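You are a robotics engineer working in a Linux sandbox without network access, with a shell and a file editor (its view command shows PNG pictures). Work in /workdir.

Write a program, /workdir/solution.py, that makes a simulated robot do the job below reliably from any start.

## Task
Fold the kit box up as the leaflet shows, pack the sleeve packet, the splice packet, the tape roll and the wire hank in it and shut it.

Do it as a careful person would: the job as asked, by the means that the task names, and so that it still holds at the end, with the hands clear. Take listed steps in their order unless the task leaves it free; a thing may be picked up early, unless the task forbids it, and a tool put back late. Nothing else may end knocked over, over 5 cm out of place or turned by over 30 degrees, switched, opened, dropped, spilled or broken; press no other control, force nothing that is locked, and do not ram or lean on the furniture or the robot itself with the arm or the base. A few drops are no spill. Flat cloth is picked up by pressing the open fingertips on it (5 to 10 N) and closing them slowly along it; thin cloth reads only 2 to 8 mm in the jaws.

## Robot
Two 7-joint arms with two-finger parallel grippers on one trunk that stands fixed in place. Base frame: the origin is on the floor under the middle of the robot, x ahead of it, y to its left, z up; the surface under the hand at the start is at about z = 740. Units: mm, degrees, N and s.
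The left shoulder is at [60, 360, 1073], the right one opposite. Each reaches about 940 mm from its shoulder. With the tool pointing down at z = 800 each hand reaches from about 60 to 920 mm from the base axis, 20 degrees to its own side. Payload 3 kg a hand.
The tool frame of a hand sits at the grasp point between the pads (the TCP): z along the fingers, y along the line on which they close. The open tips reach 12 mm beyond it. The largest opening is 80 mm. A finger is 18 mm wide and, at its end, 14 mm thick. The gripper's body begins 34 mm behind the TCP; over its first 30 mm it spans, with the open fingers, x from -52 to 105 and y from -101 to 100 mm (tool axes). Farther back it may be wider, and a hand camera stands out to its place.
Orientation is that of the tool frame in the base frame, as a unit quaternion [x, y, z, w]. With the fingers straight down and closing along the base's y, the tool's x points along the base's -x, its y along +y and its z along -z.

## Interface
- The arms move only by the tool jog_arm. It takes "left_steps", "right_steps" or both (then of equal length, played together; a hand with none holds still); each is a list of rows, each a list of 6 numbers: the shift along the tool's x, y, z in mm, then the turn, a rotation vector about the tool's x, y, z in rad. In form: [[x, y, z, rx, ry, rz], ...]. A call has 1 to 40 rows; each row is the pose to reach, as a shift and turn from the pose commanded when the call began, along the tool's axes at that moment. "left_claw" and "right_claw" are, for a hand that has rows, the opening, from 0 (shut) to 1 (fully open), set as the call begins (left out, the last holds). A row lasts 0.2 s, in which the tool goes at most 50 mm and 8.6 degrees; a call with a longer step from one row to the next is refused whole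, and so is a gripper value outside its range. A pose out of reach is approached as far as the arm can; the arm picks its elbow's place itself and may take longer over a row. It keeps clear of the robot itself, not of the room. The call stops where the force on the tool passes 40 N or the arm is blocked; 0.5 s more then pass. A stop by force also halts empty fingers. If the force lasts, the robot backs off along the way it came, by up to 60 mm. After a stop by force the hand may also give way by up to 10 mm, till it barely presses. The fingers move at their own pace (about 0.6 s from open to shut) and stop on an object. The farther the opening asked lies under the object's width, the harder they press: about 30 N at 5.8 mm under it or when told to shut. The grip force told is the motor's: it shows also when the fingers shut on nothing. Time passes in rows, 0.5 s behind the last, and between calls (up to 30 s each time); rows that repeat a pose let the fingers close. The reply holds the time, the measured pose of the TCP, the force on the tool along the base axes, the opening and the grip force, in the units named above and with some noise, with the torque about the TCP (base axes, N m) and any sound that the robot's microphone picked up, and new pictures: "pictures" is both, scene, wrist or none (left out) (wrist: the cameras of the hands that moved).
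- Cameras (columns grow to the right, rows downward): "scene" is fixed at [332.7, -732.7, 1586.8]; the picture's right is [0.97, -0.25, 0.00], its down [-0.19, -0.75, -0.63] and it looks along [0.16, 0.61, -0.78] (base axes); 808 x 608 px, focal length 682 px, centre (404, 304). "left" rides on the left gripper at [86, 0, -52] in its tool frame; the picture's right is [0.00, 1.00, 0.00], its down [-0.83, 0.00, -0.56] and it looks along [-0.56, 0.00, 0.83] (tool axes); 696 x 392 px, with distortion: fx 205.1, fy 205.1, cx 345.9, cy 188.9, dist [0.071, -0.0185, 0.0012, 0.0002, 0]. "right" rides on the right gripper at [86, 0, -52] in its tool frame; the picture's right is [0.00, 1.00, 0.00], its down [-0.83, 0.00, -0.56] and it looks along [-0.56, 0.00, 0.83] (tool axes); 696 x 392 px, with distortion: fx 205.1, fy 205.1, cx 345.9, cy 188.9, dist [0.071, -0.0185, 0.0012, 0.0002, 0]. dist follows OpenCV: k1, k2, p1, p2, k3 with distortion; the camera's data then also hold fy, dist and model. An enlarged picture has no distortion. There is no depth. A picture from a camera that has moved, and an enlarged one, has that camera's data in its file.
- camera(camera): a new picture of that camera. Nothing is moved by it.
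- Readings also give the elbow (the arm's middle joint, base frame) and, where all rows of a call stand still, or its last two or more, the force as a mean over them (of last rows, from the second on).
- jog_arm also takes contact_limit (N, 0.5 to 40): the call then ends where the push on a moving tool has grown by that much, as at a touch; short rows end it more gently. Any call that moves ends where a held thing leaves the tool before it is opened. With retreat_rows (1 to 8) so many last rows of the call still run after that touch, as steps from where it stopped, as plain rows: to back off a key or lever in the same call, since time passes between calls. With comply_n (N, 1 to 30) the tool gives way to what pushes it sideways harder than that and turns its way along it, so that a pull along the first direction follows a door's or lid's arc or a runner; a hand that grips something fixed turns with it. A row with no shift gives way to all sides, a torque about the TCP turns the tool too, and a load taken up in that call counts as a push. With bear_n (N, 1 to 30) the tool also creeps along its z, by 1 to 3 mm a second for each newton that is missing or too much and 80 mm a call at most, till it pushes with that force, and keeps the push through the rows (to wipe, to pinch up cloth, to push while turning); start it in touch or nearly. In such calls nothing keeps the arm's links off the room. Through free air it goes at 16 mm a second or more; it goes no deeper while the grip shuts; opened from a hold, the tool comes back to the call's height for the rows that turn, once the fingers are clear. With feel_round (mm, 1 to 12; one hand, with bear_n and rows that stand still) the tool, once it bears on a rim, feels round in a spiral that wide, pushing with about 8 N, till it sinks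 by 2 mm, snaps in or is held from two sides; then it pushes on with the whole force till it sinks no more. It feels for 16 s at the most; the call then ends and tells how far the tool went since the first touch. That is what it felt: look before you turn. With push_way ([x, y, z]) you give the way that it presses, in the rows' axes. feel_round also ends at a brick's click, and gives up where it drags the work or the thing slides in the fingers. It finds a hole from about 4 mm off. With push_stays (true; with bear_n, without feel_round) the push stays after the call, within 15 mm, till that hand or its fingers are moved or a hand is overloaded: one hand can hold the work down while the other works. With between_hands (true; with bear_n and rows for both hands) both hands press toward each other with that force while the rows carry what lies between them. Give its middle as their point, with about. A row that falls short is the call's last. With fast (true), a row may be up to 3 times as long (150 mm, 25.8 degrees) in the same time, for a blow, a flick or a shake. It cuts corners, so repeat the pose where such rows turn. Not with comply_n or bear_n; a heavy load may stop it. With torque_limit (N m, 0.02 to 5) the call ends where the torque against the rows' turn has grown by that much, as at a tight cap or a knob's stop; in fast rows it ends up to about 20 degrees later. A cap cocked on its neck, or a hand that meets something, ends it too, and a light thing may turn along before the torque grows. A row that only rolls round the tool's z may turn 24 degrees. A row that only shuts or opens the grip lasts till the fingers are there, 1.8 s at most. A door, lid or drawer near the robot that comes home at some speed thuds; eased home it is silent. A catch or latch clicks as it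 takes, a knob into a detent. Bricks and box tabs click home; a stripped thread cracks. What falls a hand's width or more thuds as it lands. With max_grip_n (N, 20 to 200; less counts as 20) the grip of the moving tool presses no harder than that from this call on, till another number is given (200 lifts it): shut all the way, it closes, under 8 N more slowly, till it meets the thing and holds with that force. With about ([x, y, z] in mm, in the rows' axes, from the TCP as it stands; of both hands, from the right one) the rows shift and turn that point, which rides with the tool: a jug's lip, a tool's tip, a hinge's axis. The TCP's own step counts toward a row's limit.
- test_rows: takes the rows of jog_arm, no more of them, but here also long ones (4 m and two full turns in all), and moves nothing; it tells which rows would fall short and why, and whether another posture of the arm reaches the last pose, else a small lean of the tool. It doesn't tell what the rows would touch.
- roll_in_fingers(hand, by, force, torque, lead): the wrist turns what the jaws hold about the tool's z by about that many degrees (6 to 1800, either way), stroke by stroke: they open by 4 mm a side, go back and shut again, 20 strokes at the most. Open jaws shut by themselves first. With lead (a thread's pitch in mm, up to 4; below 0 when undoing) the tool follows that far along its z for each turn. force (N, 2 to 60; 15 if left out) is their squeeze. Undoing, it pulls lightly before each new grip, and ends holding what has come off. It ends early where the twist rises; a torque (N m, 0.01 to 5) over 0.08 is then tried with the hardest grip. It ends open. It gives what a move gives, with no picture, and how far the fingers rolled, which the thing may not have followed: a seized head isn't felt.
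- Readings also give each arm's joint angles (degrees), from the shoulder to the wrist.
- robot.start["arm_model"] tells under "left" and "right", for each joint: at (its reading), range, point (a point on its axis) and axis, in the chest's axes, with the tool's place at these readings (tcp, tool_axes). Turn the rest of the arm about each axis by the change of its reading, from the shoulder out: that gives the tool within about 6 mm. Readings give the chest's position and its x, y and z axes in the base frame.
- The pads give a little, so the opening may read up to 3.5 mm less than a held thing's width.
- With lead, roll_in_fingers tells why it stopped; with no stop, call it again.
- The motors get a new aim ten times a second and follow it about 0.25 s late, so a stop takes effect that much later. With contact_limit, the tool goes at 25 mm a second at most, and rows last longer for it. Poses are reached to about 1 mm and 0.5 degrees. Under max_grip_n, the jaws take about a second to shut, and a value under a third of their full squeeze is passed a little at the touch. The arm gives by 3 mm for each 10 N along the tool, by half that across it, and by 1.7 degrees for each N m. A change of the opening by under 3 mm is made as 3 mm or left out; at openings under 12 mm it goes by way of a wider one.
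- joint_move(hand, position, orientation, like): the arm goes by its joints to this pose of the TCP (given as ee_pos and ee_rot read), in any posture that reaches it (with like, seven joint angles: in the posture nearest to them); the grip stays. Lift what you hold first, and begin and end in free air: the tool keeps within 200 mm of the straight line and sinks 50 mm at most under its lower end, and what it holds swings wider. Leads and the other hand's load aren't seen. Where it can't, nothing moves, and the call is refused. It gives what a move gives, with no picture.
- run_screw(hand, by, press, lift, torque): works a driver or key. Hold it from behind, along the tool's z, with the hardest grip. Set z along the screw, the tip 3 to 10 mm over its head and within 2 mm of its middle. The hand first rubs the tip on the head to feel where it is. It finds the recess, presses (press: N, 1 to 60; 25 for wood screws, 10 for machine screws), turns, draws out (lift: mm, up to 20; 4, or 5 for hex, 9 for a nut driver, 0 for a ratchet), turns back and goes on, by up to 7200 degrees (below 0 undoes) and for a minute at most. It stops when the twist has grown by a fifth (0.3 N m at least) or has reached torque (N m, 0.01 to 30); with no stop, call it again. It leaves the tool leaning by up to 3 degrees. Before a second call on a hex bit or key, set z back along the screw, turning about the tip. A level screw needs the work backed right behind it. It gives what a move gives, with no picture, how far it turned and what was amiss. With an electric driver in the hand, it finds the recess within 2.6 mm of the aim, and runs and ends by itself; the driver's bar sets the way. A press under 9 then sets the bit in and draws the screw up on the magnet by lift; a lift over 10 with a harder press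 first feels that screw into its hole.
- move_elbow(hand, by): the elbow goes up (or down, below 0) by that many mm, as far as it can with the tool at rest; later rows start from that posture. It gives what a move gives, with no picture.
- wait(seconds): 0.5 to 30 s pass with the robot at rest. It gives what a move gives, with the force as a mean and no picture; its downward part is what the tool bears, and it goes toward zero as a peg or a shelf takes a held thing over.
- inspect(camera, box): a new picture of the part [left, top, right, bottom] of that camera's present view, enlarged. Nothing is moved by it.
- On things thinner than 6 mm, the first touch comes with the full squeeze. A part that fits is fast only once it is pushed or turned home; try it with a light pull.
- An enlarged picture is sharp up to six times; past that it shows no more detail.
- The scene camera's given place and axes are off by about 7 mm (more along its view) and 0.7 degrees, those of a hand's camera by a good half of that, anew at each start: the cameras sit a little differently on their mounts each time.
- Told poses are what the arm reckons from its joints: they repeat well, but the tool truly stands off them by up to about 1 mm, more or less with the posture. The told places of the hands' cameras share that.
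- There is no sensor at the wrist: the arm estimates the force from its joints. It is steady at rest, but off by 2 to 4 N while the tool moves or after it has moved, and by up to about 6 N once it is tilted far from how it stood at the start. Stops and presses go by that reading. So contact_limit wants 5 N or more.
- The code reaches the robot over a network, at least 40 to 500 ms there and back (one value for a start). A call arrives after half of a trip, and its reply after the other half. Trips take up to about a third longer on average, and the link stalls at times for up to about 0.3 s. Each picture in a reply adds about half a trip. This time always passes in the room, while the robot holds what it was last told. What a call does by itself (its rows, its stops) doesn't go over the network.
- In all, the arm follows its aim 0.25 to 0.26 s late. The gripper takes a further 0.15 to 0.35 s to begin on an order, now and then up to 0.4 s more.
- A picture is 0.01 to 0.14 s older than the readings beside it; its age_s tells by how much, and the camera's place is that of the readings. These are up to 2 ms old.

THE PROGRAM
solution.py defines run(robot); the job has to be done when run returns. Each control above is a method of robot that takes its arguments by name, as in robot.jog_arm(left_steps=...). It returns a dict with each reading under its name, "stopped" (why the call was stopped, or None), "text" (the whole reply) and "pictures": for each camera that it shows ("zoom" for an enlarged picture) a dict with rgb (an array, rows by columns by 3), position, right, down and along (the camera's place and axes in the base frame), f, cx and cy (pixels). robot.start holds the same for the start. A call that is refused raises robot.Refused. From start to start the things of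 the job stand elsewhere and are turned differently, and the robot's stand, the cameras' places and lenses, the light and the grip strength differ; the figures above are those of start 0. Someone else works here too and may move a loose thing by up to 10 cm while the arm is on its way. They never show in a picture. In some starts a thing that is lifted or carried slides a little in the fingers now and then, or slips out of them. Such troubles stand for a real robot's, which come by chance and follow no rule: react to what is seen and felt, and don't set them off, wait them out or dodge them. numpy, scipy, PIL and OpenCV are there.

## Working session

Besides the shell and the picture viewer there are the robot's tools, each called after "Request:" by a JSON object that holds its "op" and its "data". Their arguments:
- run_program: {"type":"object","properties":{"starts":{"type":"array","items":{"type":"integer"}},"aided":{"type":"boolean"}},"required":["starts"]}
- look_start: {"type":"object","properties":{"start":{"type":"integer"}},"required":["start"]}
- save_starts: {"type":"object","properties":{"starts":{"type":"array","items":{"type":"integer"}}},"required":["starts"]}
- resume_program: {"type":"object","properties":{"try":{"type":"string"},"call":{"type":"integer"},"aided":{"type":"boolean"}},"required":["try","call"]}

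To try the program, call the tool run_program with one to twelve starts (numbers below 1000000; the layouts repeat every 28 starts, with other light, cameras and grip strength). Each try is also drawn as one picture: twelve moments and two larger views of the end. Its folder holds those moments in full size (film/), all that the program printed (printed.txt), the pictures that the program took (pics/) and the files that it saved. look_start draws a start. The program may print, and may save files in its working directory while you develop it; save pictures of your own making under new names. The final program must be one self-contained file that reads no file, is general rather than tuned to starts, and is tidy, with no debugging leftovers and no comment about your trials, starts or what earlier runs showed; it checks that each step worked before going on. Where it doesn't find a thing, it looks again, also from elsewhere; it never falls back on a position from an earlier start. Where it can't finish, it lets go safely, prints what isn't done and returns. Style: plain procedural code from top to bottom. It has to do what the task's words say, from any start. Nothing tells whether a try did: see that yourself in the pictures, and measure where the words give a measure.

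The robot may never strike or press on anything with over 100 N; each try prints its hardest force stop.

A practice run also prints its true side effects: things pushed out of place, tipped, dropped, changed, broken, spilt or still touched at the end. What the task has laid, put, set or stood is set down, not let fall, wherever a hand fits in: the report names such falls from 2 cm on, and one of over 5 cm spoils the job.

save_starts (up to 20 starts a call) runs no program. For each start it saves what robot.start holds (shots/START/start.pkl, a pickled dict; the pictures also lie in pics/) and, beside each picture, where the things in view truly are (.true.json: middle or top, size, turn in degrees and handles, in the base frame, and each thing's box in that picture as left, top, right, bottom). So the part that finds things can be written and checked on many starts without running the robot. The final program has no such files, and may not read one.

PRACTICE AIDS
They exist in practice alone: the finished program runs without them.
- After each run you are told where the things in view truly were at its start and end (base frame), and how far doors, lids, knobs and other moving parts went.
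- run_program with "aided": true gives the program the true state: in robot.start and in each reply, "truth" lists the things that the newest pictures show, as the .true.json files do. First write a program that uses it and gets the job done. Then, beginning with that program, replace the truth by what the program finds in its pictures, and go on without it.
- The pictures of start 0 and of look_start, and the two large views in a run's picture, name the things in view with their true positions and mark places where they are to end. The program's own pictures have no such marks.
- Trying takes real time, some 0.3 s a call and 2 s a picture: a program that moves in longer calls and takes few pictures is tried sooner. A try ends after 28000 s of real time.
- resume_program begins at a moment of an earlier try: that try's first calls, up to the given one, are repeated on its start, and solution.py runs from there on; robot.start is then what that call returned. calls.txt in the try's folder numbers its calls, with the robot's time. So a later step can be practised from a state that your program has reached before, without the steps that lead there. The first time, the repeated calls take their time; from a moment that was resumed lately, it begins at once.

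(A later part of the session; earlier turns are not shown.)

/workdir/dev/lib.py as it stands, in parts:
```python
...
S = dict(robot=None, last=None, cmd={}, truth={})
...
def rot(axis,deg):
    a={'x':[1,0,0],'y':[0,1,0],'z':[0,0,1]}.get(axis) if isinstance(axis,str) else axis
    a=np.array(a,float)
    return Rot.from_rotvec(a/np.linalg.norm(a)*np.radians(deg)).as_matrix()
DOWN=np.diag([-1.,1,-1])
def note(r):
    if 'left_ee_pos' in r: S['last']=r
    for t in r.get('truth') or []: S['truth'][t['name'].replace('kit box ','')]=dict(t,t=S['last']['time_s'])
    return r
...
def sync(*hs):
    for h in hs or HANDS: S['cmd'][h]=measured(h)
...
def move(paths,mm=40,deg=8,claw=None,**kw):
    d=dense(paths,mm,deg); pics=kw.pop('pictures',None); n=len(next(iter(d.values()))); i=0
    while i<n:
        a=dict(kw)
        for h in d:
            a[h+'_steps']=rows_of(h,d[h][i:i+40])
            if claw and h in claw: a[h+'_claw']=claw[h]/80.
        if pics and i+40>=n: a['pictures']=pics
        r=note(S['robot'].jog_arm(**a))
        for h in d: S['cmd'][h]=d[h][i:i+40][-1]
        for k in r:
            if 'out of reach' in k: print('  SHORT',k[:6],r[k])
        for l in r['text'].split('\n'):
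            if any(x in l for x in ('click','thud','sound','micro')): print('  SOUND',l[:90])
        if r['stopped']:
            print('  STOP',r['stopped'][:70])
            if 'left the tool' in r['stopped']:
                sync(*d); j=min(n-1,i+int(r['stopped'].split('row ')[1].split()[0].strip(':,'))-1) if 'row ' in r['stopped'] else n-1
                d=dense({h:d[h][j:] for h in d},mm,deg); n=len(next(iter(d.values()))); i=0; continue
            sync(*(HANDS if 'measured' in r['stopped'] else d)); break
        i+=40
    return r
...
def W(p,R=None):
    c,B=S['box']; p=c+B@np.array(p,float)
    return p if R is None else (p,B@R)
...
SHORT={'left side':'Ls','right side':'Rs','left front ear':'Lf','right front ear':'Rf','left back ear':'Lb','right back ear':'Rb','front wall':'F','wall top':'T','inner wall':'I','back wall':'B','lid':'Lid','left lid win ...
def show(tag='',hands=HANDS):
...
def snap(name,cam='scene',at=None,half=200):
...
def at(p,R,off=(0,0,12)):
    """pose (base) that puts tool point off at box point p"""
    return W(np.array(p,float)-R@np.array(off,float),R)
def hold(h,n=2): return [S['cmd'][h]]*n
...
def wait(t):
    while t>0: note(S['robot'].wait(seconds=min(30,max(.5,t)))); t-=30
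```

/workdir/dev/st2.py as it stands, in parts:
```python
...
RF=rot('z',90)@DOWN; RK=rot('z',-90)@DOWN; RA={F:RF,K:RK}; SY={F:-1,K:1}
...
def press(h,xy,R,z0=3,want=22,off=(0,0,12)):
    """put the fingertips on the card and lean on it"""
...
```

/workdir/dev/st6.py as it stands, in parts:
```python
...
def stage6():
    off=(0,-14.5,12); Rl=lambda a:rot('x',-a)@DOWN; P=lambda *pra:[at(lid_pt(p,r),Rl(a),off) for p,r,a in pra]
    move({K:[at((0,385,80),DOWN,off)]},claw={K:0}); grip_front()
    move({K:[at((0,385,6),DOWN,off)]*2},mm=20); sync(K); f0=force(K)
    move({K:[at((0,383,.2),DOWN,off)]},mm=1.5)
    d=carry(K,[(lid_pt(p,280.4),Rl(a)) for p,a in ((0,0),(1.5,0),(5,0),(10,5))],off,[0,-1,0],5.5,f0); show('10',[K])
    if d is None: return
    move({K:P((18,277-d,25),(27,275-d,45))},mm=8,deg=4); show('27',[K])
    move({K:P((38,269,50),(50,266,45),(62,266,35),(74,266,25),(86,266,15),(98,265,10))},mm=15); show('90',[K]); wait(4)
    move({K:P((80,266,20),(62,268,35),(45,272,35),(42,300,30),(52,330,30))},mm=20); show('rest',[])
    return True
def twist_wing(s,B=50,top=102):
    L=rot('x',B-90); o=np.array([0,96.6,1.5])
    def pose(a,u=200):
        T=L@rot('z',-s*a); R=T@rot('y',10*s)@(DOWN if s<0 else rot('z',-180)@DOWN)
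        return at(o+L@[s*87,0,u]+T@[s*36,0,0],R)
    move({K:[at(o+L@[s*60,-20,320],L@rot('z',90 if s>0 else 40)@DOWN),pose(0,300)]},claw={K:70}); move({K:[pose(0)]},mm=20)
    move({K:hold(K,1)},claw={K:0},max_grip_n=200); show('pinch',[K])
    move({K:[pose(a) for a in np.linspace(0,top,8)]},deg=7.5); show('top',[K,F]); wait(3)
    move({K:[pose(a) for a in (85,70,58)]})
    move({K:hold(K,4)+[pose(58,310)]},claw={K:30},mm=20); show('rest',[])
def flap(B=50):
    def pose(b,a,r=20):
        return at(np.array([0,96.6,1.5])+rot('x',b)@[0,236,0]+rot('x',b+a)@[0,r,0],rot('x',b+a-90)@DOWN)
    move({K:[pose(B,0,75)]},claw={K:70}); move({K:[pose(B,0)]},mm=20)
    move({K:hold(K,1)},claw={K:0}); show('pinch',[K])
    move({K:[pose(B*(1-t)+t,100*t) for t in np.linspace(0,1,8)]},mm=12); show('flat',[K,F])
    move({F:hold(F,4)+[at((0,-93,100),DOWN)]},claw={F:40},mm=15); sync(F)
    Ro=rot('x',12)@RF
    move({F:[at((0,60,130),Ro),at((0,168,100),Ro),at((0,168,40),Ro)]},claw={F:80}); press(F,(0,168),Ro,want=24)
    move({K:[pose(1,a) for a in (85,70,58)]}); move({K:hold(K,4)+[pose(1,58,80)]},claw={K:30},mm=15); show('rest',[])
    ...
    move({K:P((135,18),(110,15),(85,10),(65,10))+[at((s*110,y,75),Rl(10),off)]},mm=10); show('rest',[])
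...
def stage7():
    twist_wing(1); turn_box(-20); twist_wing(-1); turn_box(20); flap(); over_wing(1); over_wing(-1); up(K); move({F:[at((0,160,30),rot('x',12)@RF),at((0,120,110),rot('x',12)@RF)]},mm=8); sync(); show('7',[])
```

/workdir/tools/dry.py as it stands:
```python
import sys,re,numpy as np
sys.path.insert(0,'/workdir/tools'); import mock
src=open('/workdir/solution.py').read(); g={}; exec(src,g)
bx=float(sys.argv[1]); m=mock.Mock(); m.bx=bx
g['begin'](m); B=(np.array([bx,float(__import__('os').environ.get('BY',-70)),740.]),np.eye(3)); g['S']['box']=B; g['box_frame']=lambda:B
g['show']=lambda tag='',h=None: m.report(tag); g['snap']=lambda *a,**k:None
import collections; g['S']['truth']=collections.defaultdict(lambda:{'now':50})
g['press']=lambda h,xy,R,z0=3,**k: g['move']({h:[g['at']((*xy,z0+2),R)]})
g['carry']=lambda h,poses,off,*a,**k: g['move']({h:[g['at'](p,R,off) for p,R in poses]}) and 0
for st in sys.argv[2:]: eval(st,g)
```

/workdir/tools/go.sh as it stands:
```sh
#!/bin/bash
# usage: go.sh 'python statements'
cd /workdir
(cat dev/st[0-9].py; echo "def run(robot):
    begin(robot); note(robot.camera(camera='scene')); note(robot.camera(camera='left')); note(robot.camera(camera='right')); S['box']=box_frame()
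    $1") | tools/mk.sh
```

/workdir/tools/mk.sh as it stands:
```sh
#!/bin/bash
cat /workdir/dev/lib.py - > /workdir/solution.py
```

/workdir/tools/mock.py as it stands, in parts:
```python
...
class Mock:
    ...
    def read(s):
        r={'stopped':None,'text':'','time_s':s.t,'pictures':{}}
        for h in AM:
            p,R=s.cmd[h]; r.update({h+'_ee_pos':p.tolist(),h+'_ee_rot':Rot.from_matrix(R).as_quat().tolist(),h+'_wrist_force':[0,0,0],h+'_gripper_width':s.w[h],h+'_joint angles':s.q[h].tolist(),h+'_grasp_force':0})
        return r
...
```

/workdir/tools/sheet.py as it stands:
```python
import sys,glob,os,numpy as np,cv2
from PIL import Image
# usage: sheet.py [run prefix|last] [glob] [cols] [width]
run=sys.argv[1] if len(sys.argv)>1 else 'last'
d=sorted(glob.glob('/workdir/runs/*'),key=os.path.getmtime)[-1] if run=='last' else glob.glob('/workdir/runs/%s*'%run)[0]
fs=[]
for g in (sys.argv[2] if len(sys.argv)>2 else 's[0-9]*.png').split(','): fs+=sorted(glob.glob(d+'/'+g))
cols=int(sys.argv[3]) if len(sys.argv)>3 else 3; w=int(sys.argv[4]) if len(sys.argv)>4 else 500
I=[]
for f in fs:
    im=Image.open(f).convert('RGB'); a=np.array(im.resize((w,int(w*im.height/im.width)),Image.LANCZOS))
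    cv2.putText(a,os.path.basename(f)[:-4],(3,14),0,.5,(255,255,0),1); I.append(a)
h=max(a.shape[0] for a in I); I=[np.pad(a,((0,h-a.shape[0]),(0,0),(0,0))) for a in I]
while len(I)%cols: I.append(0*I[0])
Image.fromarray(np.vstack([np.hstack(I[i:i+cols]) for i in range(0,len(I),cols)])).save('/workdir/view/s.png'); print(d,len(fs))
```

```bash
cd /workdir; python - <<'E'
s=open('dev/st6.py').read()
s=s.replace("at(o+L@[s*60,0,310],L@RK)","at(o+L@[s*60,-20,320],L@rot('z',90 if s>0 else 40)@DOWN)")
s=s.replace("def stage7():\n    twist_wing(1); twist_wing(-1); flap();","""def turn_box(deg):
    p,R=S['cmd'][F]; Z=rot('z',deg); c,B=S['box']
    move({F:[(p+[0,0,4.5],R),(p+[0,0,4.5],Z@R),(p,Z@R)]},mm=1.5,deg=2.5); S['box']=(p+Z@(c-p),Z@B); show('turned',[F])
def stage7():
    twist_wing(1); turn_box(-20); twist_wing(-1); turn_box(20); flap();""")
s=s.replace("(42,300,30))},mm=20)","(42,300,30),(52,330,30))},mm=20)")
open('dev/st6.py','w').write(s)
E
tools/go.sh 'stage6() and stage7()'; for by in -60 -130; do for bx in 565 440; do echo; echo -n $by $bx' '; BY=$by python tools/dry.py $bx 'stage6()' 'stage7()' | sed 's/g80  //g; s/low[0-9]* //g'; done; done
```

```text
-60 565 front: X0 | 10: X17 | 27: X0 | 90: g36  X0 | rest: g54  X0 | pinch: ERR29 lim2l7 X111 | top: ERR29 lim2l7 X111 | rest: lim14l7 X85 | turned: X30 | pinch: X28 | top: X8 | rest: X6 | turned: X5 | pinch: X0 | flat: X3 | rest: g11 l7/black@30.15 X71 | top: g26  X159 | rest: g27  X120 | top: g29  X79 | rest: g31  X71 | 7: g66  X71 | 
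-60 440 front: lim14l4 X17 | 10: lim15l4 X17 | 27: X0 | 90: g36  X0 | rest: g54  X0 | pinch: ERR26 lim2l7 X110 | top: ERR20 lim2l7 X110 | rest: lim15l7 X85 | turned: X30 | pinch: X28 | top: X8 | rest: X6 | turned: X5 | pinch: X0 | flat: X3 | rest: g11 l7/black@30.15 X71 | top: g29  X159 | rest: g31  X120 | top: g29  lim2l4 X79 | rest: g31  lim5l4 X71 | 7: g68  ERR14 lim2l4 X71 | 
-130 565 front: X0 | 10: X17 | 27: X0 | 90: g36  X0 | rest: g54  X0 | pinch: ERR34 lim2l7 X116 | top: ERR34 lim2l7 X116 | rest: lim9l7 X85 | turned: X30 | pinch: X28 | top: X8 | rest: X6 | turned: X5 | pinch: X0 | flat: X3 | rest: g11 l7/black@30.15 X71 | top: g29  X159 | rest: g31  X120 | top: g29  X79 | rest: g31  X71 | 7: g51  X71 | 
-130 440 front: X17 | 10: X17 | 27: X0 | 90: g36  X0 | rest: g54  X0 | pinch: ERR28 lim2l7 X108 | top: ERR27 lim2l7 X108 | rest: lim10l7 X85 | turned: X30 | pinch: X28 | top: X8 | rest: X6 | turned: X5 | pinch: X0 | flat: X3 | rest: g11 l7/black@30.15 X71 | top: g29  X159 | rest: g31  X120 | top: g29  lim8l4 X79 | rest: g31  lim11l4 X71 | 7: g55  lim7l4 X71 | 
```

Request:
{"op": "resume_program", "data": {"try": "041_start10", "call": 176, "aided": true}}

```text
start 10: the program ran to its end; ended at 528 s after 56 calls; force stops 0; side effects: none; picture: runs/043_start10/film.png
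truly, at the start (base frame, mm): kit box middle [556.0, -53.0, 741.0], turned 1.0 degrees; sleeve packet middle [791.0, -521.0, 750.0], turned -171.0 degrees; kit box inside top [556.0, -52.0, 743.0], turned 1.0 degrees; splice packet middle [490.0, -382.0, 750.0], turned -66.0 degrees; tape roll middle [764.0, 256.0, 749.0], turned 157.0 degrees; wire hank middle [847.0, 332.0, 750.0], turned -176.0 degrees; kit box inner wall middle [558.0, -236.0, 741.0], turned to -0.0 degrees (shut 90.0, open 0.0); kit box wall top middle [558.0, -206.0, 741.0], turned to -0.0 degrees (shut 90.0, open 0.0); kit box front wall middle [558.0, -176.0, 741.0], turned to -0.0 degrees (shut 90.0, open 0.0); kit box lid middle [553.0, 188.0, 741.0], turned to 0.0 degrees (shut 90.0, open 0.0); kit box right front ear middle [676.0, -174.0, 741.0], turned to -0.0 degrees (shut 90.0, open 0.0); kit box lid flap middle [552.0, 301.0, 741.0], turned to 0.0 degrees (shut 90.0, open 0.0); kit box right lid wing middle [661.0, 193.0, 741.0], turned to 0.0 degrees (shut 90.0, open 0.0); kit box left lid wing middle [445.0, 190.0, 741.0], turned to 0.0 degrees (shut 90.0, open 0.0); kit box back wall middle [555.0, 70.0, 741.0], turned to -0.0 degrees (shut 90.0, open 0.0); kit box left front ear middle [440.0, -177.0, 741.0], turned to -0.0 degrees (shut 90.0, open 0.0)
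truly, at the end (base frame, mm): kit box middle [566.0, -61.0, 742.0], turned 3.0 degrees; sleeve packet middle [791.0, -521.0, 750.0], turned -171.0 degrees; kit box inside top [565.0, -60.0, 744.0], turned 3.0 degrees; splice packet middle [490.0, -382.0, 750.0], turned -66.0 degrees; tape roll middle [764.0, 256.0, 749.0], turned 157.0 degrees; wire hank middle [847.0, 332.0, 750.0], turned -176.0 degrees; kit box left back ear middle [498.0, 28.0, 770.0], turned to 89.7 degrees (shut 90.0, open 0.0); kit box right back ear middle [623.0, 36.0, 770.0], turned to 86.7 degrees (shut 90.0, open 0.0); kit box back wall middle [559.0, 62.0, 742.0], turned to -2.5 degrees (shut 90.0, open 0.0); kit box lid middle [553.0, 179.0, 747.0], turned to 5.5 degrees (shut 90.0, open 0.0); kit box left side middle [474.0, -66.0, 769.0], turned to 88.8 degrees (shut 90.0, open 0.0); kit box right side middle [658.0, -57.0, 769.0], turned to 88.8 degrees (shut 90.0, open 0.0); kit box lid flap middle [548.0, 292.0, 755.0], turned to 1.1 degrees (shut 90.0, open 0.0); kit box left lid wing middle [445.0, 177.0, 748.0], turned to 1.1 degrees (shut 90.0, open 0.0); kit box right lid wing middle [661.0, 188.0, 748.0], turned to 1.2 degrees (shut 90.0, open 0.0); kit box wall top middle [570.0, -155.0, 795.0], turned to 81.2 degrees (shut 90.0, open 0.0)
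truly, parts that move: kit box inner wall turns from 90 (shut) to 0 (open) degrees: -0 at the start, -0 to 98.9 on the way, 97.9 at the end; kit box wall top turns from 90 (shut) to 0 (open) degrees: -0 at the start, -0 to 81.6 on the way, 81.2 at the end; kit box front wall turns from 90 (shut) to 0 (open) degrees: -0 at the start, -0 to 90 on the way, 89.5 at the end; kit box lid turns from 90 (shut) to 0 (open) degrees: 0 at the start, 0 to 24.4 on the way, 5.5 at the end; kit box right front ear turns from 90 (shut) to 0 (open) degrees: -0 at the start, -0 to 89.8 on the way, 89.6 at the end; kit box lid flap turns from 90 (shut) to 0 (open) degrees: 0 at the start, 0 to 4.8 on the way, 1.1 at the end; kit box right lid wing turns from 90 (shut) to 0 (open) degrees: 0 at the start, 0 to 1.2 on the way, 1.2 at the end; kit box left lid wing turns from 90 (shut) to 0 (open) degrees: 0 at the start, 0 to 1.2 on the way, 1.1 at the end
front t=379 Ls=89 Rs=89 Lf=90 Rf=90 Lb=90 F=90 T=82 I=99 box[1, 1, 2] y3 t0 |r [1.5, -93.3, 29.2] F[-2.6, -1.9, 9.9] w9
carry 8 1 6 4 6 push 5.1 d 3.1
10 t=389 Lid=7 Lw=1 box[1, -1, 1] y3 t0 |l [0.3, 384.3, 47.2] F[-1.1, 6.6, -0.4] w0
27 t=392 Lid=24 Fl=5 box[2, -2, 1] y3 t0 |l [0.1, 352.5, 112.9] F[-0.9, 6.6, 2.1] w0
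90 t=397 Rb=87 box[1, 0, 2] y3 t0 |l [-0.6, 75.4, 260.6] F[-0.6, 2.7, 1.6] w0
rest t=407  box[1, 0, 2] y3 t0
  SHORT left h row 22 (row 22: joint 7 at its end (1 is at the shoulder); short by 8.0 mm and 10.0 degrees)
  SHORT left h row 1 (row 1: joint 7 at its end (1 is at the shoulder); short by 5.0 mm and 0.0 degrees)
pinch t=417 B=-0 box[1, 1, 2] y3 t0 |l [105.1, 278.8, 227.9] F[-0.3, -0.6, 1.6] w0
top t=421  box[1, 1, 2] y3 t0 |l [51.3, 267.7, 235.4] F[-0.9, 0.9, 1.8] w0 |r [2.2, -93.1, 29.2] F[0.1, -1.9, 8.3] w9
rest t=430  box[1, 1, 2] y3 t0
turned t=433  box[1, 1, 2] y-17 t0 |r [1.6, -92.7, 29.2] F[-0.2, -3.1, 8.3] w10
pinch t=441  box[1, 1, 2] y-17 t0 |l [-153.1, 311.1, 188.5] F[-1.5, 1.0, 2.9] w0
top t=445  box[1, 1, 2] y-17 t0 |l [-127.8, 271.4, 219.3] F[-1.8, 0.3, 0.8] w0 |r [1.6, -92.4, 29.1] F[-0.1, -1.7, 7.6] w10
rest t=454  box[1, 1, 2] y-17 t0
turned t=458  box[1, 0, 2] y3 t0 |r [1.7, -93.7, 29.1] F[-3.0, -0.3, 8.4] w10
pinch t=463 Fl=1 box[1, 0, 2] y3 t0 |l [-8.3, 353.0, 231.7] F[-0.7, 2.1, 3.1] w0
flat t=468 Lid=11 Rw=1 box[1, 0, 2] y3 t0 |l [63.1, 403.2, 68.2] F[-0.8, 1.8, 1.9] w0 |r [1.9, -93.5, 29.0] F[-2.5, -0.4, 9.9] w9
press 2 23 rest t=489 I=98 B=-3 Lid=4 box[1, 1, 5] y3 t0
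top t=497 Lid=3 box[1, 1, 3] y3 t1 |l [63.9, 356.4, 77.2] F[0.7, -0.3, 1.5] w80
rest t=507  box[1, 1, 3] y3 t1
top t=514  box[1, 1, 3] y3 t1 |l [33.4, 366.2, 67.2] F[-1.5, 2.4, 2.7] w80
rest t=523  box[1, 1, 3] y3 t1
7 t=528 B=-2 Lid=6 box[1, -1, 2] y3 t1
```

```bash
cd /workdir
python - <<'E'
s=open('dev/lib.py').read()
s=s.replace("print('  SHORT',k[:6],r[k])","print('  SHORT',k[:6],r[k]); sync(k.split()[0])")
open('dev/lib.py','w').write(s)
s=open('dev/st6.py').read()
s='''def tilted(t):
    """rotation and shift of the tray tipped up on its front edge"""
    T=rot('x',t); e=np.array([0,-98.1,0]); return T,e-T@e
def front_pose(t,dz=0):
    T,o=tilted(t); return at(o+T@[0,-93.3,34]+[0,0,dz],T@DOWN)
def flap_pose(b,a,r=20,t=0):
    T,o=tilted(t)
    return at(o+T@(np.array([0,96.6,1.5])+rot('x',b)@[0,236,0]+rot('x',b+a)@[0,r,0]),rot('x',t+b+a-90)@DOWN)
def stage6():
    move({F:[front_pose(0,60),front_pose(0)]},claw={F:40},mm=25)
    move({F:hold(F,1)},claw={F:0},max_grip_n=200); show('front',[F])
    move({K:[at((0,330,250),DOWN),flap_pose(-5,0,100,30)]},claw={K:76})
    move({F:[front_pose(t) for t in (10,20,30)]},deg=2.5); show('tilt',[F])
    move({K:[flap_pose(-5,0,20,30)]},mm=20); move({K:hold(K,1)},claw={K:0},max_grip_n=200); show('pinch',[K])
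    u=np.linspace(0,1,9)[1:]
    move({K:[flap_pose(-5+95*x,0,20+x,30-30*x) for x in u],F:[front_pose(30-30*x,-4*x) for x in u]},mm=15); show('90',[K,F]); wait(5)
    move({K:[flap_pose(b,0) for b in (80,70,60,52)]},mm=15)
    move({K:hold(K,4)+[flap_pose(52,0,85)]},claw={K:70},mm=20); show('rest',[])
    return True
'''+s[s.index('def twist_wing'):]
s=s.replace("twist_wing(1); turn_box(-20); twist_wing(-1)","turn_box(-20); twist_wing(1); twist_wing(-1)")
open('dev/st6.py','w').write(s)
E
tools/go.sh 'stage6() and stage7()'; for by in -60 -130; do for bx in 565 440; do echo; echo -n $by $bx' '; BY=$by python tools/dry.py $bx 'stage6()' 'stage7()' | sed 's/g80  //g; s/low[2-9][0-9] //g; s/ X[0-9]* / /g'; done; done
```

```text
-60 565 front: X-5 | tilt: | pinch: | 90: g46  | rest: g59  X-3 | turned: | pinch: ERR93 lim2l7 | top: ERR73 lim2l7 | rest: lim8l7 | pinch: | top: | rest: | turned: | pinch: X-3 | flat: | rest: g11 l7/black@29.15 low10 | top: g26  | rest: g27  | top: g29  | rest: g31  | 7: g66  | 
-60 440 front: | tilt: | pinch: | 90: g46  | rest: g59  X-3 | turned: | pinch: ERR21 lim2l7 | top: ERR21 lim2l7 | rest: | pinch: | top: | rest: | turned: | pinch: X-3 | flat: | rest: g11 l7/black@29.15 low10 | top: g29  | rest: g31  | top: g29  lim2l4 | rest: g31  lim5l4 | 7: g68  ERR14 lim2l4 | 
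-130 565 front: X-5 | tilt: | pinch: | 90: g46  | rest: g59  X-3 | turned: | pinch: ERR107 lim2l7 | top: ERR89 lim2l7 | rest: ERR18 lim2l7 | pinch: g58  low-5 ERR375 lim2l2 | top: ERR255 lim2l2 | rest: ERR267 lim2l2 | turned: | pinch: ERR240 lim2l2 | flat: ERR314 lim2l2 | rest: ERR292 lim2l2 | top: low-45 ERR233 lim2l2 | rest: low-36 ERR183 lim2l2 | top: low-23 ERR355 lim2l2 | rest: low11 ERR347 lim2l2 | 7: ERR299 lim2l2 | 
-130 440 front: | tilt: | pinch: | 90: g46  | rest: g59  X-3 | turned: | pinch: ERR28 lim2l7 | top: ERR28 lim2l7 | rest: | pinch: | top: | rest: | turned: | pinch: X-3 | flat: | rest: g11 l7/black@29.15 low10 | top: g29  | rest: g31  | top: g29  lim8l4 | rest: g31  lim11l4 | 7: g54  lim7l4 | 
```

```bash
cd /workdir; python - <<'E'
s=open('dev/st6.py').read()
a=s.index('def twist_wing'); b=s.index('def flap(')
s=s[:a]+'''def twist_wing(s,B=51,top=102):
    L=rot('x',B-90); o=np.array([0,96.6,1.5])
    def pose(a,back=0):
        T=L@rot('z',-s*a); R=T@rot('y',35 if s>0 else -10)@DOWN
        return at(o+L@[s*87,0,201]+T@[28 if s>0 else -36,0,0]-back*R[:,2],R)
    move({K:[at(o+L@[s*110,0,320],L@DOWN),pose(0,55)]},claw={K:70}); move({K:[pose(0)]},mm=20)
    move({K:hold(K,1)},claw={K:0},max_grip_n=200); show('pinch',[K])
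    move({K:[pose(a) for a in np.linspace(0,top,8)]},deg=7.5); show('top',[K,F]); wait(3)
    move({K:[pose(a) for a in (85,70,58)]})
    move({K:hold(K,4)+[pose(58,55),at(o+L@[s*110,0,320],L@DOWN)]},claw={K:30},mm=20); show('rest',[])
'''+s[b:]
s=s.replace("turn_box(-20); twist_wing(1); twist_wing(-1)","twist_wing(1); turn_box(-20); twist_wing(-1)")
open('dev/st6.py','w').write(s)
E
tools/go.sh 'stage6() and stage7()'; for by in -60 -130; do for bx in 565 440; do echo; echo -n $by $bx' '; BY=$by python tools/dry.py $bx 'stage6()' 'stage7()' | sed 's/g80  //g; s/low[2-9][0-9] //g; s/ X-*[0-9]* / /g'; done; done
```

```text
-60 565 front: | tilt: | pinch: | 90: g46  | rest: g59  | pinch: | top: | rest: | turned: | pinch: | top: | rest: | turned: | pinch: | flat: | rest: g11 l7/black@29.15 low10 | top: g26  | rest: g27  | top: g29  | rest: g31  | 7: g66  | 
-60 440 front: | tilt: | pinch: | 90: g46  | rest: g59  | pinch: | top: | rest: | turned: | pinch: | top: | rest: | turned: | pinch: | flat: | rest: g11 l7/black@29.15 low10 | top: g29  | rest: g31  | top: g29  lim2l4 | rest: g31  lim5l4 | 7: g68  ERR14 lim2l4 | 
-130 565 front: | tilt: | pinch: | 90: g46  | rest: g59  | pinch: | top: | rest: | turned: | pinch: | top: | rest: | turned: | pinch: | flat: | rest: g11 l7/black@29.15 low10 | top: g29  | rest: g31  | top: g29  | rest: g31  | 7: g51  | 
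-130 440 front: | tilt: | pinch: | 90: g46  | rest: g59  | pinch: | top: | rest: | turned: | pinch: | top: | rest: | turned: | pinch: | flat: | rest: g11 l7/black@29.15 low10 | top: g29  | rest: g31  | top: g29  lim8l4 | rest: g31  lim11l4 | 7: g54  lim7l4 | 
```

Request:
{"op": "resume_program", "data": {"try": "041_start10", "call": 176, "aided": true}}

```text
start 10: the program ran to its end; ended at 519 s after 52 calls; force stops 0; side effects: none; picture: runs/044_start10/film.png
truly, at the start (base frame, mm): kit box middle [556.0, -53.0, 741.0], turned 1.0 degrees; sleeve packet middle [791.0, -521.0, 750.0], turned -171.0 degrees; kit box inside top [556.0, -52.0, 743.0], turned 1.0 degrees; splice packet middle [490.0, -382.0, 750.0], turned -66.0 degrees; tape roll middle [764.0, 256.0, 749.0], turned 157.0 degrees; wire hank middle [847.0, 332.0, 750.0], turned -176.0 degrees; kit box inner wall middle [558.0, -236.0, 741.0], turned to -0.0 degrees (shut 90.0, open 0.0); kit box wall top middle [558.0, -206.0, 741.0], turned to -0.0 degrees (shut 90.0, open 0.0); kit box front wall middle [558.0, -176.0, 741.0], turned to -0.0 degrees (shut 90.0, open 0.0); kit box lid middle [553.0, 188.0, 741.0], turned to 0.0 degrees (shut 90.0, open 0.0); kit box right front ear middle [676.0, -174.0, 741.0], turned to -0.0 degrees (shut 90.0, open 0.0); kit box lid flap middle [552.0, 301.0, 741.0], turned to 0.0 degrees (shut 90.0, open 0.0); kit box right lid wing middle [661.0, 193.0, 741.0], turned to 0.0 degrees (shut 90.0, open 0.0); kit box left lid wing middle [445.0, 190.0, 741.0], turned to 0.0 degrees (shut 90.0, open 0.0); kit box back wall middle [555.0, 70.0, 741.0], turned to -0.0 degrees (shut 90.0, open 0.0); kit box left front ear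 middle [440.0, -177.0, 741.0], turned to -0.0 degrees (shut 90.0, open 0.0)
truly, at the end (base frame, mm): kit box middle [565.0, -62.0, 741.0], turned 3.0 degrees; sleeve packet middle [791.0, -521.0, 750.0], turned -171.0 degrees; kit box inside top [565.0, -60.0, 743.0], turned 3.0 degrees; splice packet middle [490.0, -382.0, 750.0], turned -66.0 degrees; tape roll middle [764.0, 256.0, 749.0], turned 157.0 degrees; wire hank middle [847.0, 332.0, 750.0], turned -176.0 degrees; kit box right back ear middle [623.0, 36.0, 769.0], turned to 86.8 degrees (shut 90.0, open 0.0); kit box left back ear middle [497.0, 28.0, 769.0], turned to 89.7 degrees (shut 90.0, open 0.0); kit box back wall middle [559.0, 61.0, 745.0], turned to 7.9 degrees (shut 90.0, open 0.0); kit box lid middle [552.0, 178.0, 759.0], turned to -1.3 degrees (shut 90.0, open 0.0); kit box left lid wing middle [444.0, 176.0, 760.0], turned to 1.1 degrees (shut 90.0, open 0.0); kit box lid flap middle [547.0, 291.0, 772.0], turned to -0.0 degrees (shut 90.0, open 0.0); kit box right side middle [657.0, -57.0, 768.0], turned to 88.8 degrees (shut 90.0, open 0.0); kit box left side middle [473.0, -66.0, 768.0], turned to 88.8 degrees (shut 90.0, open 0.0); kit box right lid wing middle [660.0, 187.0, 760.0], turned to 1.2 degrees (shut 90.0, open 0.0); kit box wall top middle [570.0, -155.0, 795.0], turned to 80.9 degrees (shut 90.0, open 0.0)
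truly, parts that move: kit box inner wall turns from 90 (shut) to 0 (open) degrees: -0 at the start, -0 to 99.2 on the way, 98.3 at the end; kit box wall top turns from 90 (shut) to 0 (open) degrees: -0 at the start, -0 to 81.6 on the way, 80.9 at the end; kit box front wall turns from 90 (shut) to 0 (open) degrees: -0 at the start, -0 to 89.8 on the way, 89.5 at the end; kit box lid turns from 90 (shut) to 0 (open) degrees: 0 at the start, -3.4 to 10.7 on the way, -1.3 at the end; kit box right front ear turns from 90 (shut) to 0 (open) degrees: -0 at the start, -0 to 89.8 on the way, 89.6 at the end; kit box lid flap turns from 90 (shut) to 0 (open) degrees: 0 at the start, -2.3 to 0.3 on the way, -0 at the end; kit box right lid wing turns from 90 (shut) to 0 (open) degrees: 0 at the start, 0 to 1.2 on the way, 1.2 at the end; kit box left lid wing turns from 90 (shut) to 0 (open) degrees: 0 at the start, 0 to 1.2 on the way, 1.1 at the end
front t=374 Rs=89 Lf=90 Rf=90 Lb=90 Rb=87 F=90 T=82 I=99 box[0, 1, 2] y3 t0 |r [1.1, -92.9, 33.8] F[-0.4, -0.6, 1.8] w10
tilt t=382 Ls=89 box[-1, -14, 48] y3 t29 |r [0.4, -111.1, 31.3] F[-0.1, 0.3, 1.2] w10
pinch t=386 T=81 Lid=-2 Rw=1 Fl=-1 box[-1, -14, 48] y3 t29 |l [0.7, 302.1, 207.8] F[-0.7, 3.2, 2.1] w3
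90 t=390 Lid=11 Fl=-2 box[-1, 1, 2] y3 t0 |l [0.3, 96.8, 259.2] F[1.3, 3.0, -0.1] w3 |r [1.1, -92.9, 33.6] F[-0.2, -3.0, 8.0] w10
rest t=404 Fl=-0 box[0, 2, 1] y3 t0
pinch t=409 Lid=-1 box[0, 2, 1] y3 t0 |l [115.0, 223.2, 158.5] F[1.0, -0.1, 0.6] w0
top t=413  box[0, 2, 1] y3 t0 |l [81.8, 201.3, 175.8] F[0.7, 1.7, 0.5] w0 |r [1.9, -92.3, 33.6] F[1.5, -1.6, 6.8] w10
rest t=423  box[0, 2, 1] y3 t0
turned t=427  box[0, 1, 1] y-17 t0 |r [0.8, -92.8, 33.8] F[-1.8, -4.4, 8.4] w10
pinch t=432 Lw=1 box[0, 1, 1] y-17 t0 |l [-123.0, 223.4, 158.0] F[-0.7, 1.2, 2.6] w0
top t=436  box[-1, 2, 1] y-17 t0 |l [-78.9, 195.6, 180.3] F[-2.5, 0.3, 0.6] w0 |r [1.4, -92.1, 33.6] F[-1.9, -4.1, 7.8] w10
rest t=446  box[0, 2, 1] y-17 t0
turned t=449  box[0, 1, 1] y3 t0 |r [1.5, -93.0, 33.5] F[-2.3, -1.6, 7.6] w10
pinch t=454  box[0, 1, 1] y3 t0 |l [0.1, 261.3, 198.1] F[-0.6, 1.6, 3.3] w0
flat t=459 Lid=-3 box[0, 1, 1] y3 t0 |l [0.6, 329.5, 26.0] F[-0.8, -0.4, 1.9] w0 |r [2.0, -92.9, 33.4] F[0.3, -1.1, 6.9] w10
press 3 23 rest t=480 I=98 B=7 Lid=0 box[0, 1, 13] y3 t7
top t=488  box[0, 2, 13] y3 t7 |l [17.1, 285.2, 30.3] F[0.1, 0.1, 1.5] w80
rest t=497  box[0, 2, 13] y3 t7
top t=504  box[0, 2, 13] y3 t7 |l [-15.7, 284.5, 30.3] F[-1.6, 0.8, 2.4] w80
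rest t=514  box[0, 2, 13] y3 t7
7 t=519 B=8 Lid=-1 box[0, -2, 1] y3 t0
```

```bash
cd /workdir; sed -n 177,192p runs/044*/calls.txt | tr '\n' ';'; ls runs/044*/film; python tools/sheet.py 044 'film/*0[2-7]*' 3 520
```

```text
177 370.0 s camera;178 370.4 s camera;179 370.8 s camera;180 372.7 s jog_arm;181 374.2 s jog_arm;182 379.2 s jog_arm;183 382.4 s jog_arm;184 383.9 s jog_arm;185 385.7 s jog_arm;186 390.4 s jog_arm;187 396.2 s wait;188 399.9 s jog_arm;189 403.7 s jog_arm;190 406.1 s jog_arm;191 407.4 s jog_arm;192 409.2 s jog_arm;00_368s.png
01_370s.png
02_370s.png
03_390s.png
04_413s.png
05_435s.png
06_435s.png
07_459s.png
08_484s.png
09_510s.png
10_510s.png
11_519s.png
/workdir/runs/044_start10 6
```

View /workdir/view/s.png

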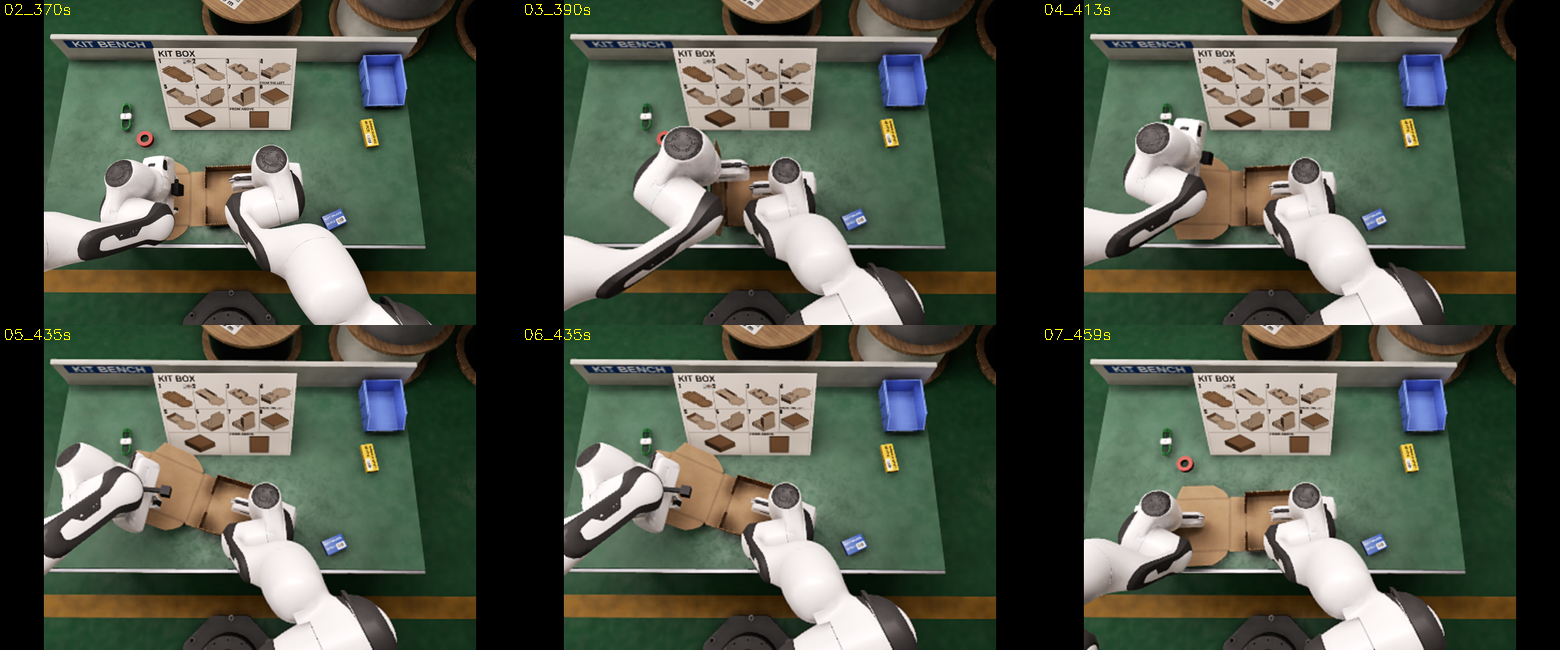

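```bash
cd /workdir
python - <<'E'
s=open('dev/st6.py').read()
s=s.replace("def stage7():\n    twist_wing(1); turn_box(-20); twist_wing(-1); turn_box(20); flap();","""def lid_angle():
    if hasattr(S['robot'],'camera'): note(S['robot'].camera(camera='scene')); note(S['robot'].camera(camera='right')); show('lid',[])
    else: return 36
    return S['truth']['back wall']['now']+.75*S['truth']['lid']['now']
def stage7():
    twist_wing(1,lid_angle()); turn_box(-20); twist_wing(-1,lid_angle()); turn_box(20); flap(lid_angle());""")
open('dev/st6.py','w').write(s)
E
tools/go.sh "S['cmd'][F]=(S['cmd'][F][0]-[0,0,3.5],S['cmd'][F][1]); stage7()"; for by in -60; do for bx in 565 440; do echo; echo -n $by $bx' '; BY=$by python tools/dry.py $bx 'stage6()' 'stage7()' | sed 's/g80  //g; s/low[2-9][0-9] //g; s/ X-*[0-9]* / /g'; done; done
```

```text
-60 565 front: | tilt: | pinch: | 90: g46  | rest: g59  | pinch: | top: | rest: | turned: | pinch: | top: | rest: | turned: | pinch: | flat: | rest: g11 l7/black@29.15 low10 | top: g26  | rest: g27  | top: g29  | rest: g31  | 7: g66  | 
-60 440 front: | tilt: | pinch: | 90: g46  | rest: g59  | pinch: | top: | rest: | turned: | pinch: | top: | rest: | turned: | pinch: | flat: | rest: g11 l7/black@29.15 low10 | top: g29  | rest: g31  | top: g29  lim2l4 | rest: g31  lim5l4 | 7: g68  ERR14 lim2l4 | 
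```

Request:
{"op": "resume_program", "data": {"try": "044_start10", "call": 189, "aided": true}}

```text
start 10: the program ran to its end; ended at 523 s after 48 calls; force stops 0; side effects: none; picture: runs/045_start10/film.png
truly, at the start (base frame, mm): kit box middle [556.0, -53.0, 741.0], turned 1.0 degrees; sleeve packet middle [791.0, -521.0, 750.0], turned -171.0 degrees; kit box inside top [556.0, -52.0, 743.0], turned 1.0 degrees; splice packet middle [490.0, -382.0, 750.0], turned -66.0 degrees; tape roll middle [764.0, 256.0, 749.0], turned 157.0 degrees; wire hank middle [847.0, 332.0, 750.0], turned -176.0 degrees; kit box inner wall middle [558.0, -236.0, 741.0], turned to -0.0 degrees (shut 90.0, open 0.0); kit box wall top middle [558.0, -206.0, 741.0], turned to -0.0 degrees (shut 90.0, open 0.0); kit box front wall middle [558.0, -176.0, 741.0], turned to -0.0 degrees (shut 90.0, open 0.0); kit box lid middle [553.0, 188.0, 741.0], turned to 0.0 degrees (shut 90.0, open 0.0); kit box right front ear middle [676.0, -174.0, 741.0], turned to -0.0 degrees (shut 90.0, open 0.0); kit box lid flap middle [552.0, 301.0, 741.0], turned to 0.0 degrees (shut 90.0, open 0.0); kit box right lid wing middle [661.0, 193.0, 741.0], turned to 0.0 degrees (shut 90.0, open 0.0); kit box left lid wing middle [445.0, 190.0, 741.0], turned to 0.0 degrees (shut 90.0, open 0.0); kit box back wall middle [555.0, 70.0, 741.0], turned to -0.0 degrees (shut 90.0, open 0.0); kit box left front ear middle [440.0, -177.0, 741.0], turned to -0.0 degrees (shut 90.0, open 0.0)
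truly, at the end (base frame, mm): kit box middle [566.0, -60.0, 741.0], turned 3.0 degrees; sleeve packet middle [791.0, -521.0, 750.0], turned -171.0 degrees; kit box inside top [566.0, -59.0, 743.0], turned 3.0 degrees; splice packet middle [490.0, -382.0, 750.0], turned -66.0 degrees; tape roll middle [764.0, 256.0, 749.0], turned 157.0 degrees; wire hank middle [847.0, 332.0, 750.0], turned -176.0 degrees; kit box left back ear middle [498.0, 29.0, 769.0], turned to 89.7 degrees (shut 90.0, open 0.0); kit box right back ear middle [623.0, 38.0, 769.0], turned to 86.8 degrees (shut 90.0, open 0.0); kit box back wall middle [559.0, 63.0, 742.0], turned to 2.1 degrees (shut 90.0, open 0.0); kit box left lid wing middle [465.0, 179.0, 765.0], turned to 90.0 degrees (shut 90.0, open 0.0); kit box lid middle [552.0, 180.0, 744.0], turned to -1.4 degrees (shut 90.0, open 0.0); kit box lid flap middle [546.0, 283.0, 764.0], turned to 57.6 degrees (shut 90.0, open 0.0); kit box left side middle [474.0, -66.0, 768.0], turned to 88.8 degrees (shut 90.0, open 0.0); kit box right side middle [658.0, -55.0, 768.0], turned to 88.8 degrees (shut 90.0, open 0.0); kit box right lid wing middle [639.0, 189.0, 765.0], turned to 88.8 degrees (shut 90.0, open 0.0); kit box wall top middle [571.0, -154.0, 795.0], turned to 80.9 degrees (shut 90.0, open 0.0)
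truly, parts that move: kit box inner wall turns from 90 (shut) to 0 (open) degrees: -0 at the start, -0 to 99.2 on the way, 98.2 at the end; kit box wall top turns from 90 (shut) to 0 (open) degrees: -0 at the start, -0 to 81.6 on the way, 80.9 at the end; kit box front wall turns from 90 (shut) to 0 (open) degrees: -0 at the start, -0 to 89.8 on the way, 89.5 at the end; kit box lid turns from 90 (shut) to 0 (open) degrees: 0 at the start, -1.7 to 10.7 on the way, -1.4 at the end; kit box right front ear turns from 90 (shut) to 0 (open) degrees: -0 at the start, -0 to -0 on the way, -0 at the end; kit box lid flap turns from 90 (shut) to 0 (open) degrees: 0 at the start, -14 to 100.2 on the way, 57.6 at the end; kit box right lid wing turns from 90 (shut) to 0 (open) degrees: 0 at the start, 0 to 151.8 on the way, 88.8 at the end; kit box left lid wing turns from 90 (shut) to 0 (open) degrees: 0 at the start, 0 to 153.8 on the way, 90 at the end
lid t=404 Ls=89 Rs=89 Lf=90 Lb=90 Rb=87 F=90 T=81 I=99 B=29 Lid=-1 box[0, 0, 1] y3 t0
pinch t=412  box[0, 0, 1] y3 t0 |l [115.5, 273.4, 97.2] F[-1.2, 0.8, 1.3] w2
top t=416 Lid=0 Rw=101 box[0, 0, 1] y3 t0 |l [81.4, 260.4, 121.5] F[-0.6, 0.9, 2.6] w2 |r [1.4, -94.1, 33.9] F[1.0, -1.5, 7.5] w10
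rest t=426 Rw=57 box[0, -1, 1] y3 t0
turned t=429 Lw=1 box[0, -2, 1] y-17 t0 |r [1.2, -94.6, 33.6] F[-3.2, -3.1, 7.7] w10
lid t=429  box[0, -1, 1] y-17 t0
pinch t=435 Lid=-1 Lw=0 box[0, -1, 1] y-17 t0 |l [-122.6, 270.5, 100.8] F[-0.7, 1.3, 2.5] w2
top t=439 Lw=101 Fl=-14 box[1, 0, 1] y-17 t0 |l [-79.2, 253.6, 131.5] F[-2.7, 1.4, 1.8] w2 |r [1.9, -93.9, 33.7] F[-0.6, -0.6, 7.0] w10
rest t=449 Lw=57 Fl=-2 box[1, 0, 1] y-17 t0
turned t=452  box[-1, -1, 1] y3 t0 |r [1.2, -95.1, 33.4] F[-2.7, -1.6, 8.2] w10
lid t=452  box[-1, -1, 1] y3 t0
pinch t=458 Fl=1 box[0, -1, 1] y3 t0 |l [0.1, 320.8, 123.5] F[-0.9, 3.0, 3.2] w3
flat t=461 Fl=100 box[0, -1, 1] y3 t0 |l [0.7, 327.7, 25.5] F[-0.5, 1.0, 2.5] w3 |r [1.9, -94.5, 33.5] F[0.3, 0.4, 7.9] w10
press 3 24 rest t=483 I=98 B=2 Lid=0 Fl=58 box[2, 0, 5] y3 t2
top t=491 Rw=151 box[2, 0, 5] y3 t2 |l [18.2, 284.5, 32.1] F[0.9, -0.4, 5.7] w80
rest t=500 Rw=89 box[3, 1, 5] y3 t2
top t=507 Lw=153 box[2, 1, 5] y3 t2 |l [-16.8, 283.9, 30.7] F[-4.3, 1.6, 4.9] w80
rest t=516 Lw=90 box[3, 1, 5] y3 t2
7 t=522 Lid=-1 box[1, -2, 1] y3 t0
```

```bash
cd /workdir
tail -2 runs/045*/calls.txt
cat > dev/st8.py <<'E'
def lid_pt(b,l,r,out=1.5):
    """point on the lid's outer face, r from its crease"""
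    return np.array([0,96.6,1.5])+rot('x',b)@[0,53,0]+rot('x',b+l)@[0,r,-out]
def flap_pt(l,a,r):
    return lid_pt(90,l,183.1,0)+rot('x',90+l+a)@[0,r,-1.5]
def look(tag,hands=()):
    if hasattr(S['robot'],'camera'):
        snap(tag,at=W((0,20,80)),half=260)
    show(tag,hands)
def stage8():
    Ro=rot('x',25)@RF
    move({F:[at((0,-86,100),Ro)],K:[at((0,380,130),DOWN),flap_pose(2,58,75)]},claw={F:50,K:50}); press(F,(0,-86),Ro,z0=56,want=12)
    move({K:[flap_pose(2,58,22)]},mm=20); move({K:hold(K,1)},claw={K:0},max_grip_n=200); show('pinch',[K])
    move({K:[flap_pose(b,58-b*.15,22) for b in (15,30,45,60,72)]},mm=15); show('up',[K])
    back=lambda w:(0,w/2,12); Rl=lambda a:rot('x',-a)@DOWN
    p,R=flap_pose(72,47.2,22); move({K:[(p-R[:,1]*y,R) for y in (0,0,0,12,25,38)]},claw={K:80})
    move({K:[at(lid_pt(72,0,200,1.5),Rl(5),back(80)),at(lid_pt(72,0,188,5),Rl(20),back(80)),at(lid_pt(80,3,168),Rl(20),back(80))]},mm=8,deg=6); look('behind',[K])
    move({K:[at(lid_pt(90,l,165),Rl(25),back(80)) for l in (8,20,32,45)]},mm=12); look('135',[K,F])
    move({F:[at((0,-90,70),Ro),at((0,-190,80),rot('x',30)@RF)]},mm=15); sync(F)
    move({K:[at(lid_pt(90,l,165),Rl(30),back(80)) for l in (55,65,74)]},mm=10); look('165',[K])
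def stage8b():
    Rf=lambda a:rot('x',a)@RF; e=(-9,0,12); Rk=rot('x',-10)@RK
    move({F:[at(flap_pt(74,58,26)+d,Rf(35),e) for d in ([-25,0,0],)[:0]+([0,-25,8],[0,0,0],[0,3,-4])]},mm=10); look('F on',[F])
    p,R=S['cmd'][K]
    move({K:[(p+[0,10,40],R),at((0,150,170),Rk,e),at((0,135,40),Rk,e)]},claw={K:80},mm=25); look('K off',[F])
    move({K:[at((0,96,40),Rk,e)]},mm=6); look('back',[K,F])
    move({F:[at(flap_pt(l,a,26)+[0,d,0],Rf(t),e) for l,a,d,t in ((73,75,2,28),(73,90,5,20),(74,102,7,15))]},mm=4); look('tuck',[K,F])
    move({F:[at(flap_pt(78.5,102,26)+[0,7,0],Rf(15),e)]},mm=3); show('in',[K,F])
    move({F:[at((0,-110,72),Rf(15),e),at((0,-110,125),Rf(10),e)]},mm=8); look('free',[K])
    move({F:[at((0,-60,125),RF),at((0,-60,62),RF)]},mm=6); show('down',[F]); press(F,(0,-60),RF,z0=56,want=15); show('pressed',[F])
    p,R=S['cmd'][K]; move({K:[(p+[0,40,0],R),(p+[0,100,120],R)]},mm=20); move({F:[at((0,-60,80),RF),at((0,-250,160),RF)]},mm=20); wait(5); look('end')
E
tools/go.sh "stage8(); stage8b()"; for by in -60; do for bx in 565 440; do echo; echo -n $by $bx' '; BY=$by python tools/dry.py $bx 'stage8()' 'stage8b()' | sed 's/g80  //g; s/low[3-9][0-9] //g; s/ X-*[0-9]* / /g'; done; done
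```

```text
236 518.2 s jog_arm
237 522.4 s jog_arm

-60 565 pinch: low18 | up: g59  | behind: g24  | 135: g2 body/l5@8.12 | 165: g2 body/l5@9.0 | F on: g2 body/l7@11.9 | K off: g1 fing/body@12.0 | back: | tuck: | in: | free: | down: g57  | pressed: g57  | end: g73  | 
-60 440 pinch: low18 lim14l4 | up: g31  | behind: g2 l7/l5@6.5 | 135: g1 body/l5@8.12 | 165: g2 body/l5@9.3 | F on: g2 body/l7@11.9 | K off: g1 fing/body@12.0 | back: | tuck: | in: g78  | free: | down: g73  | pressed: g72  | end: | 
```

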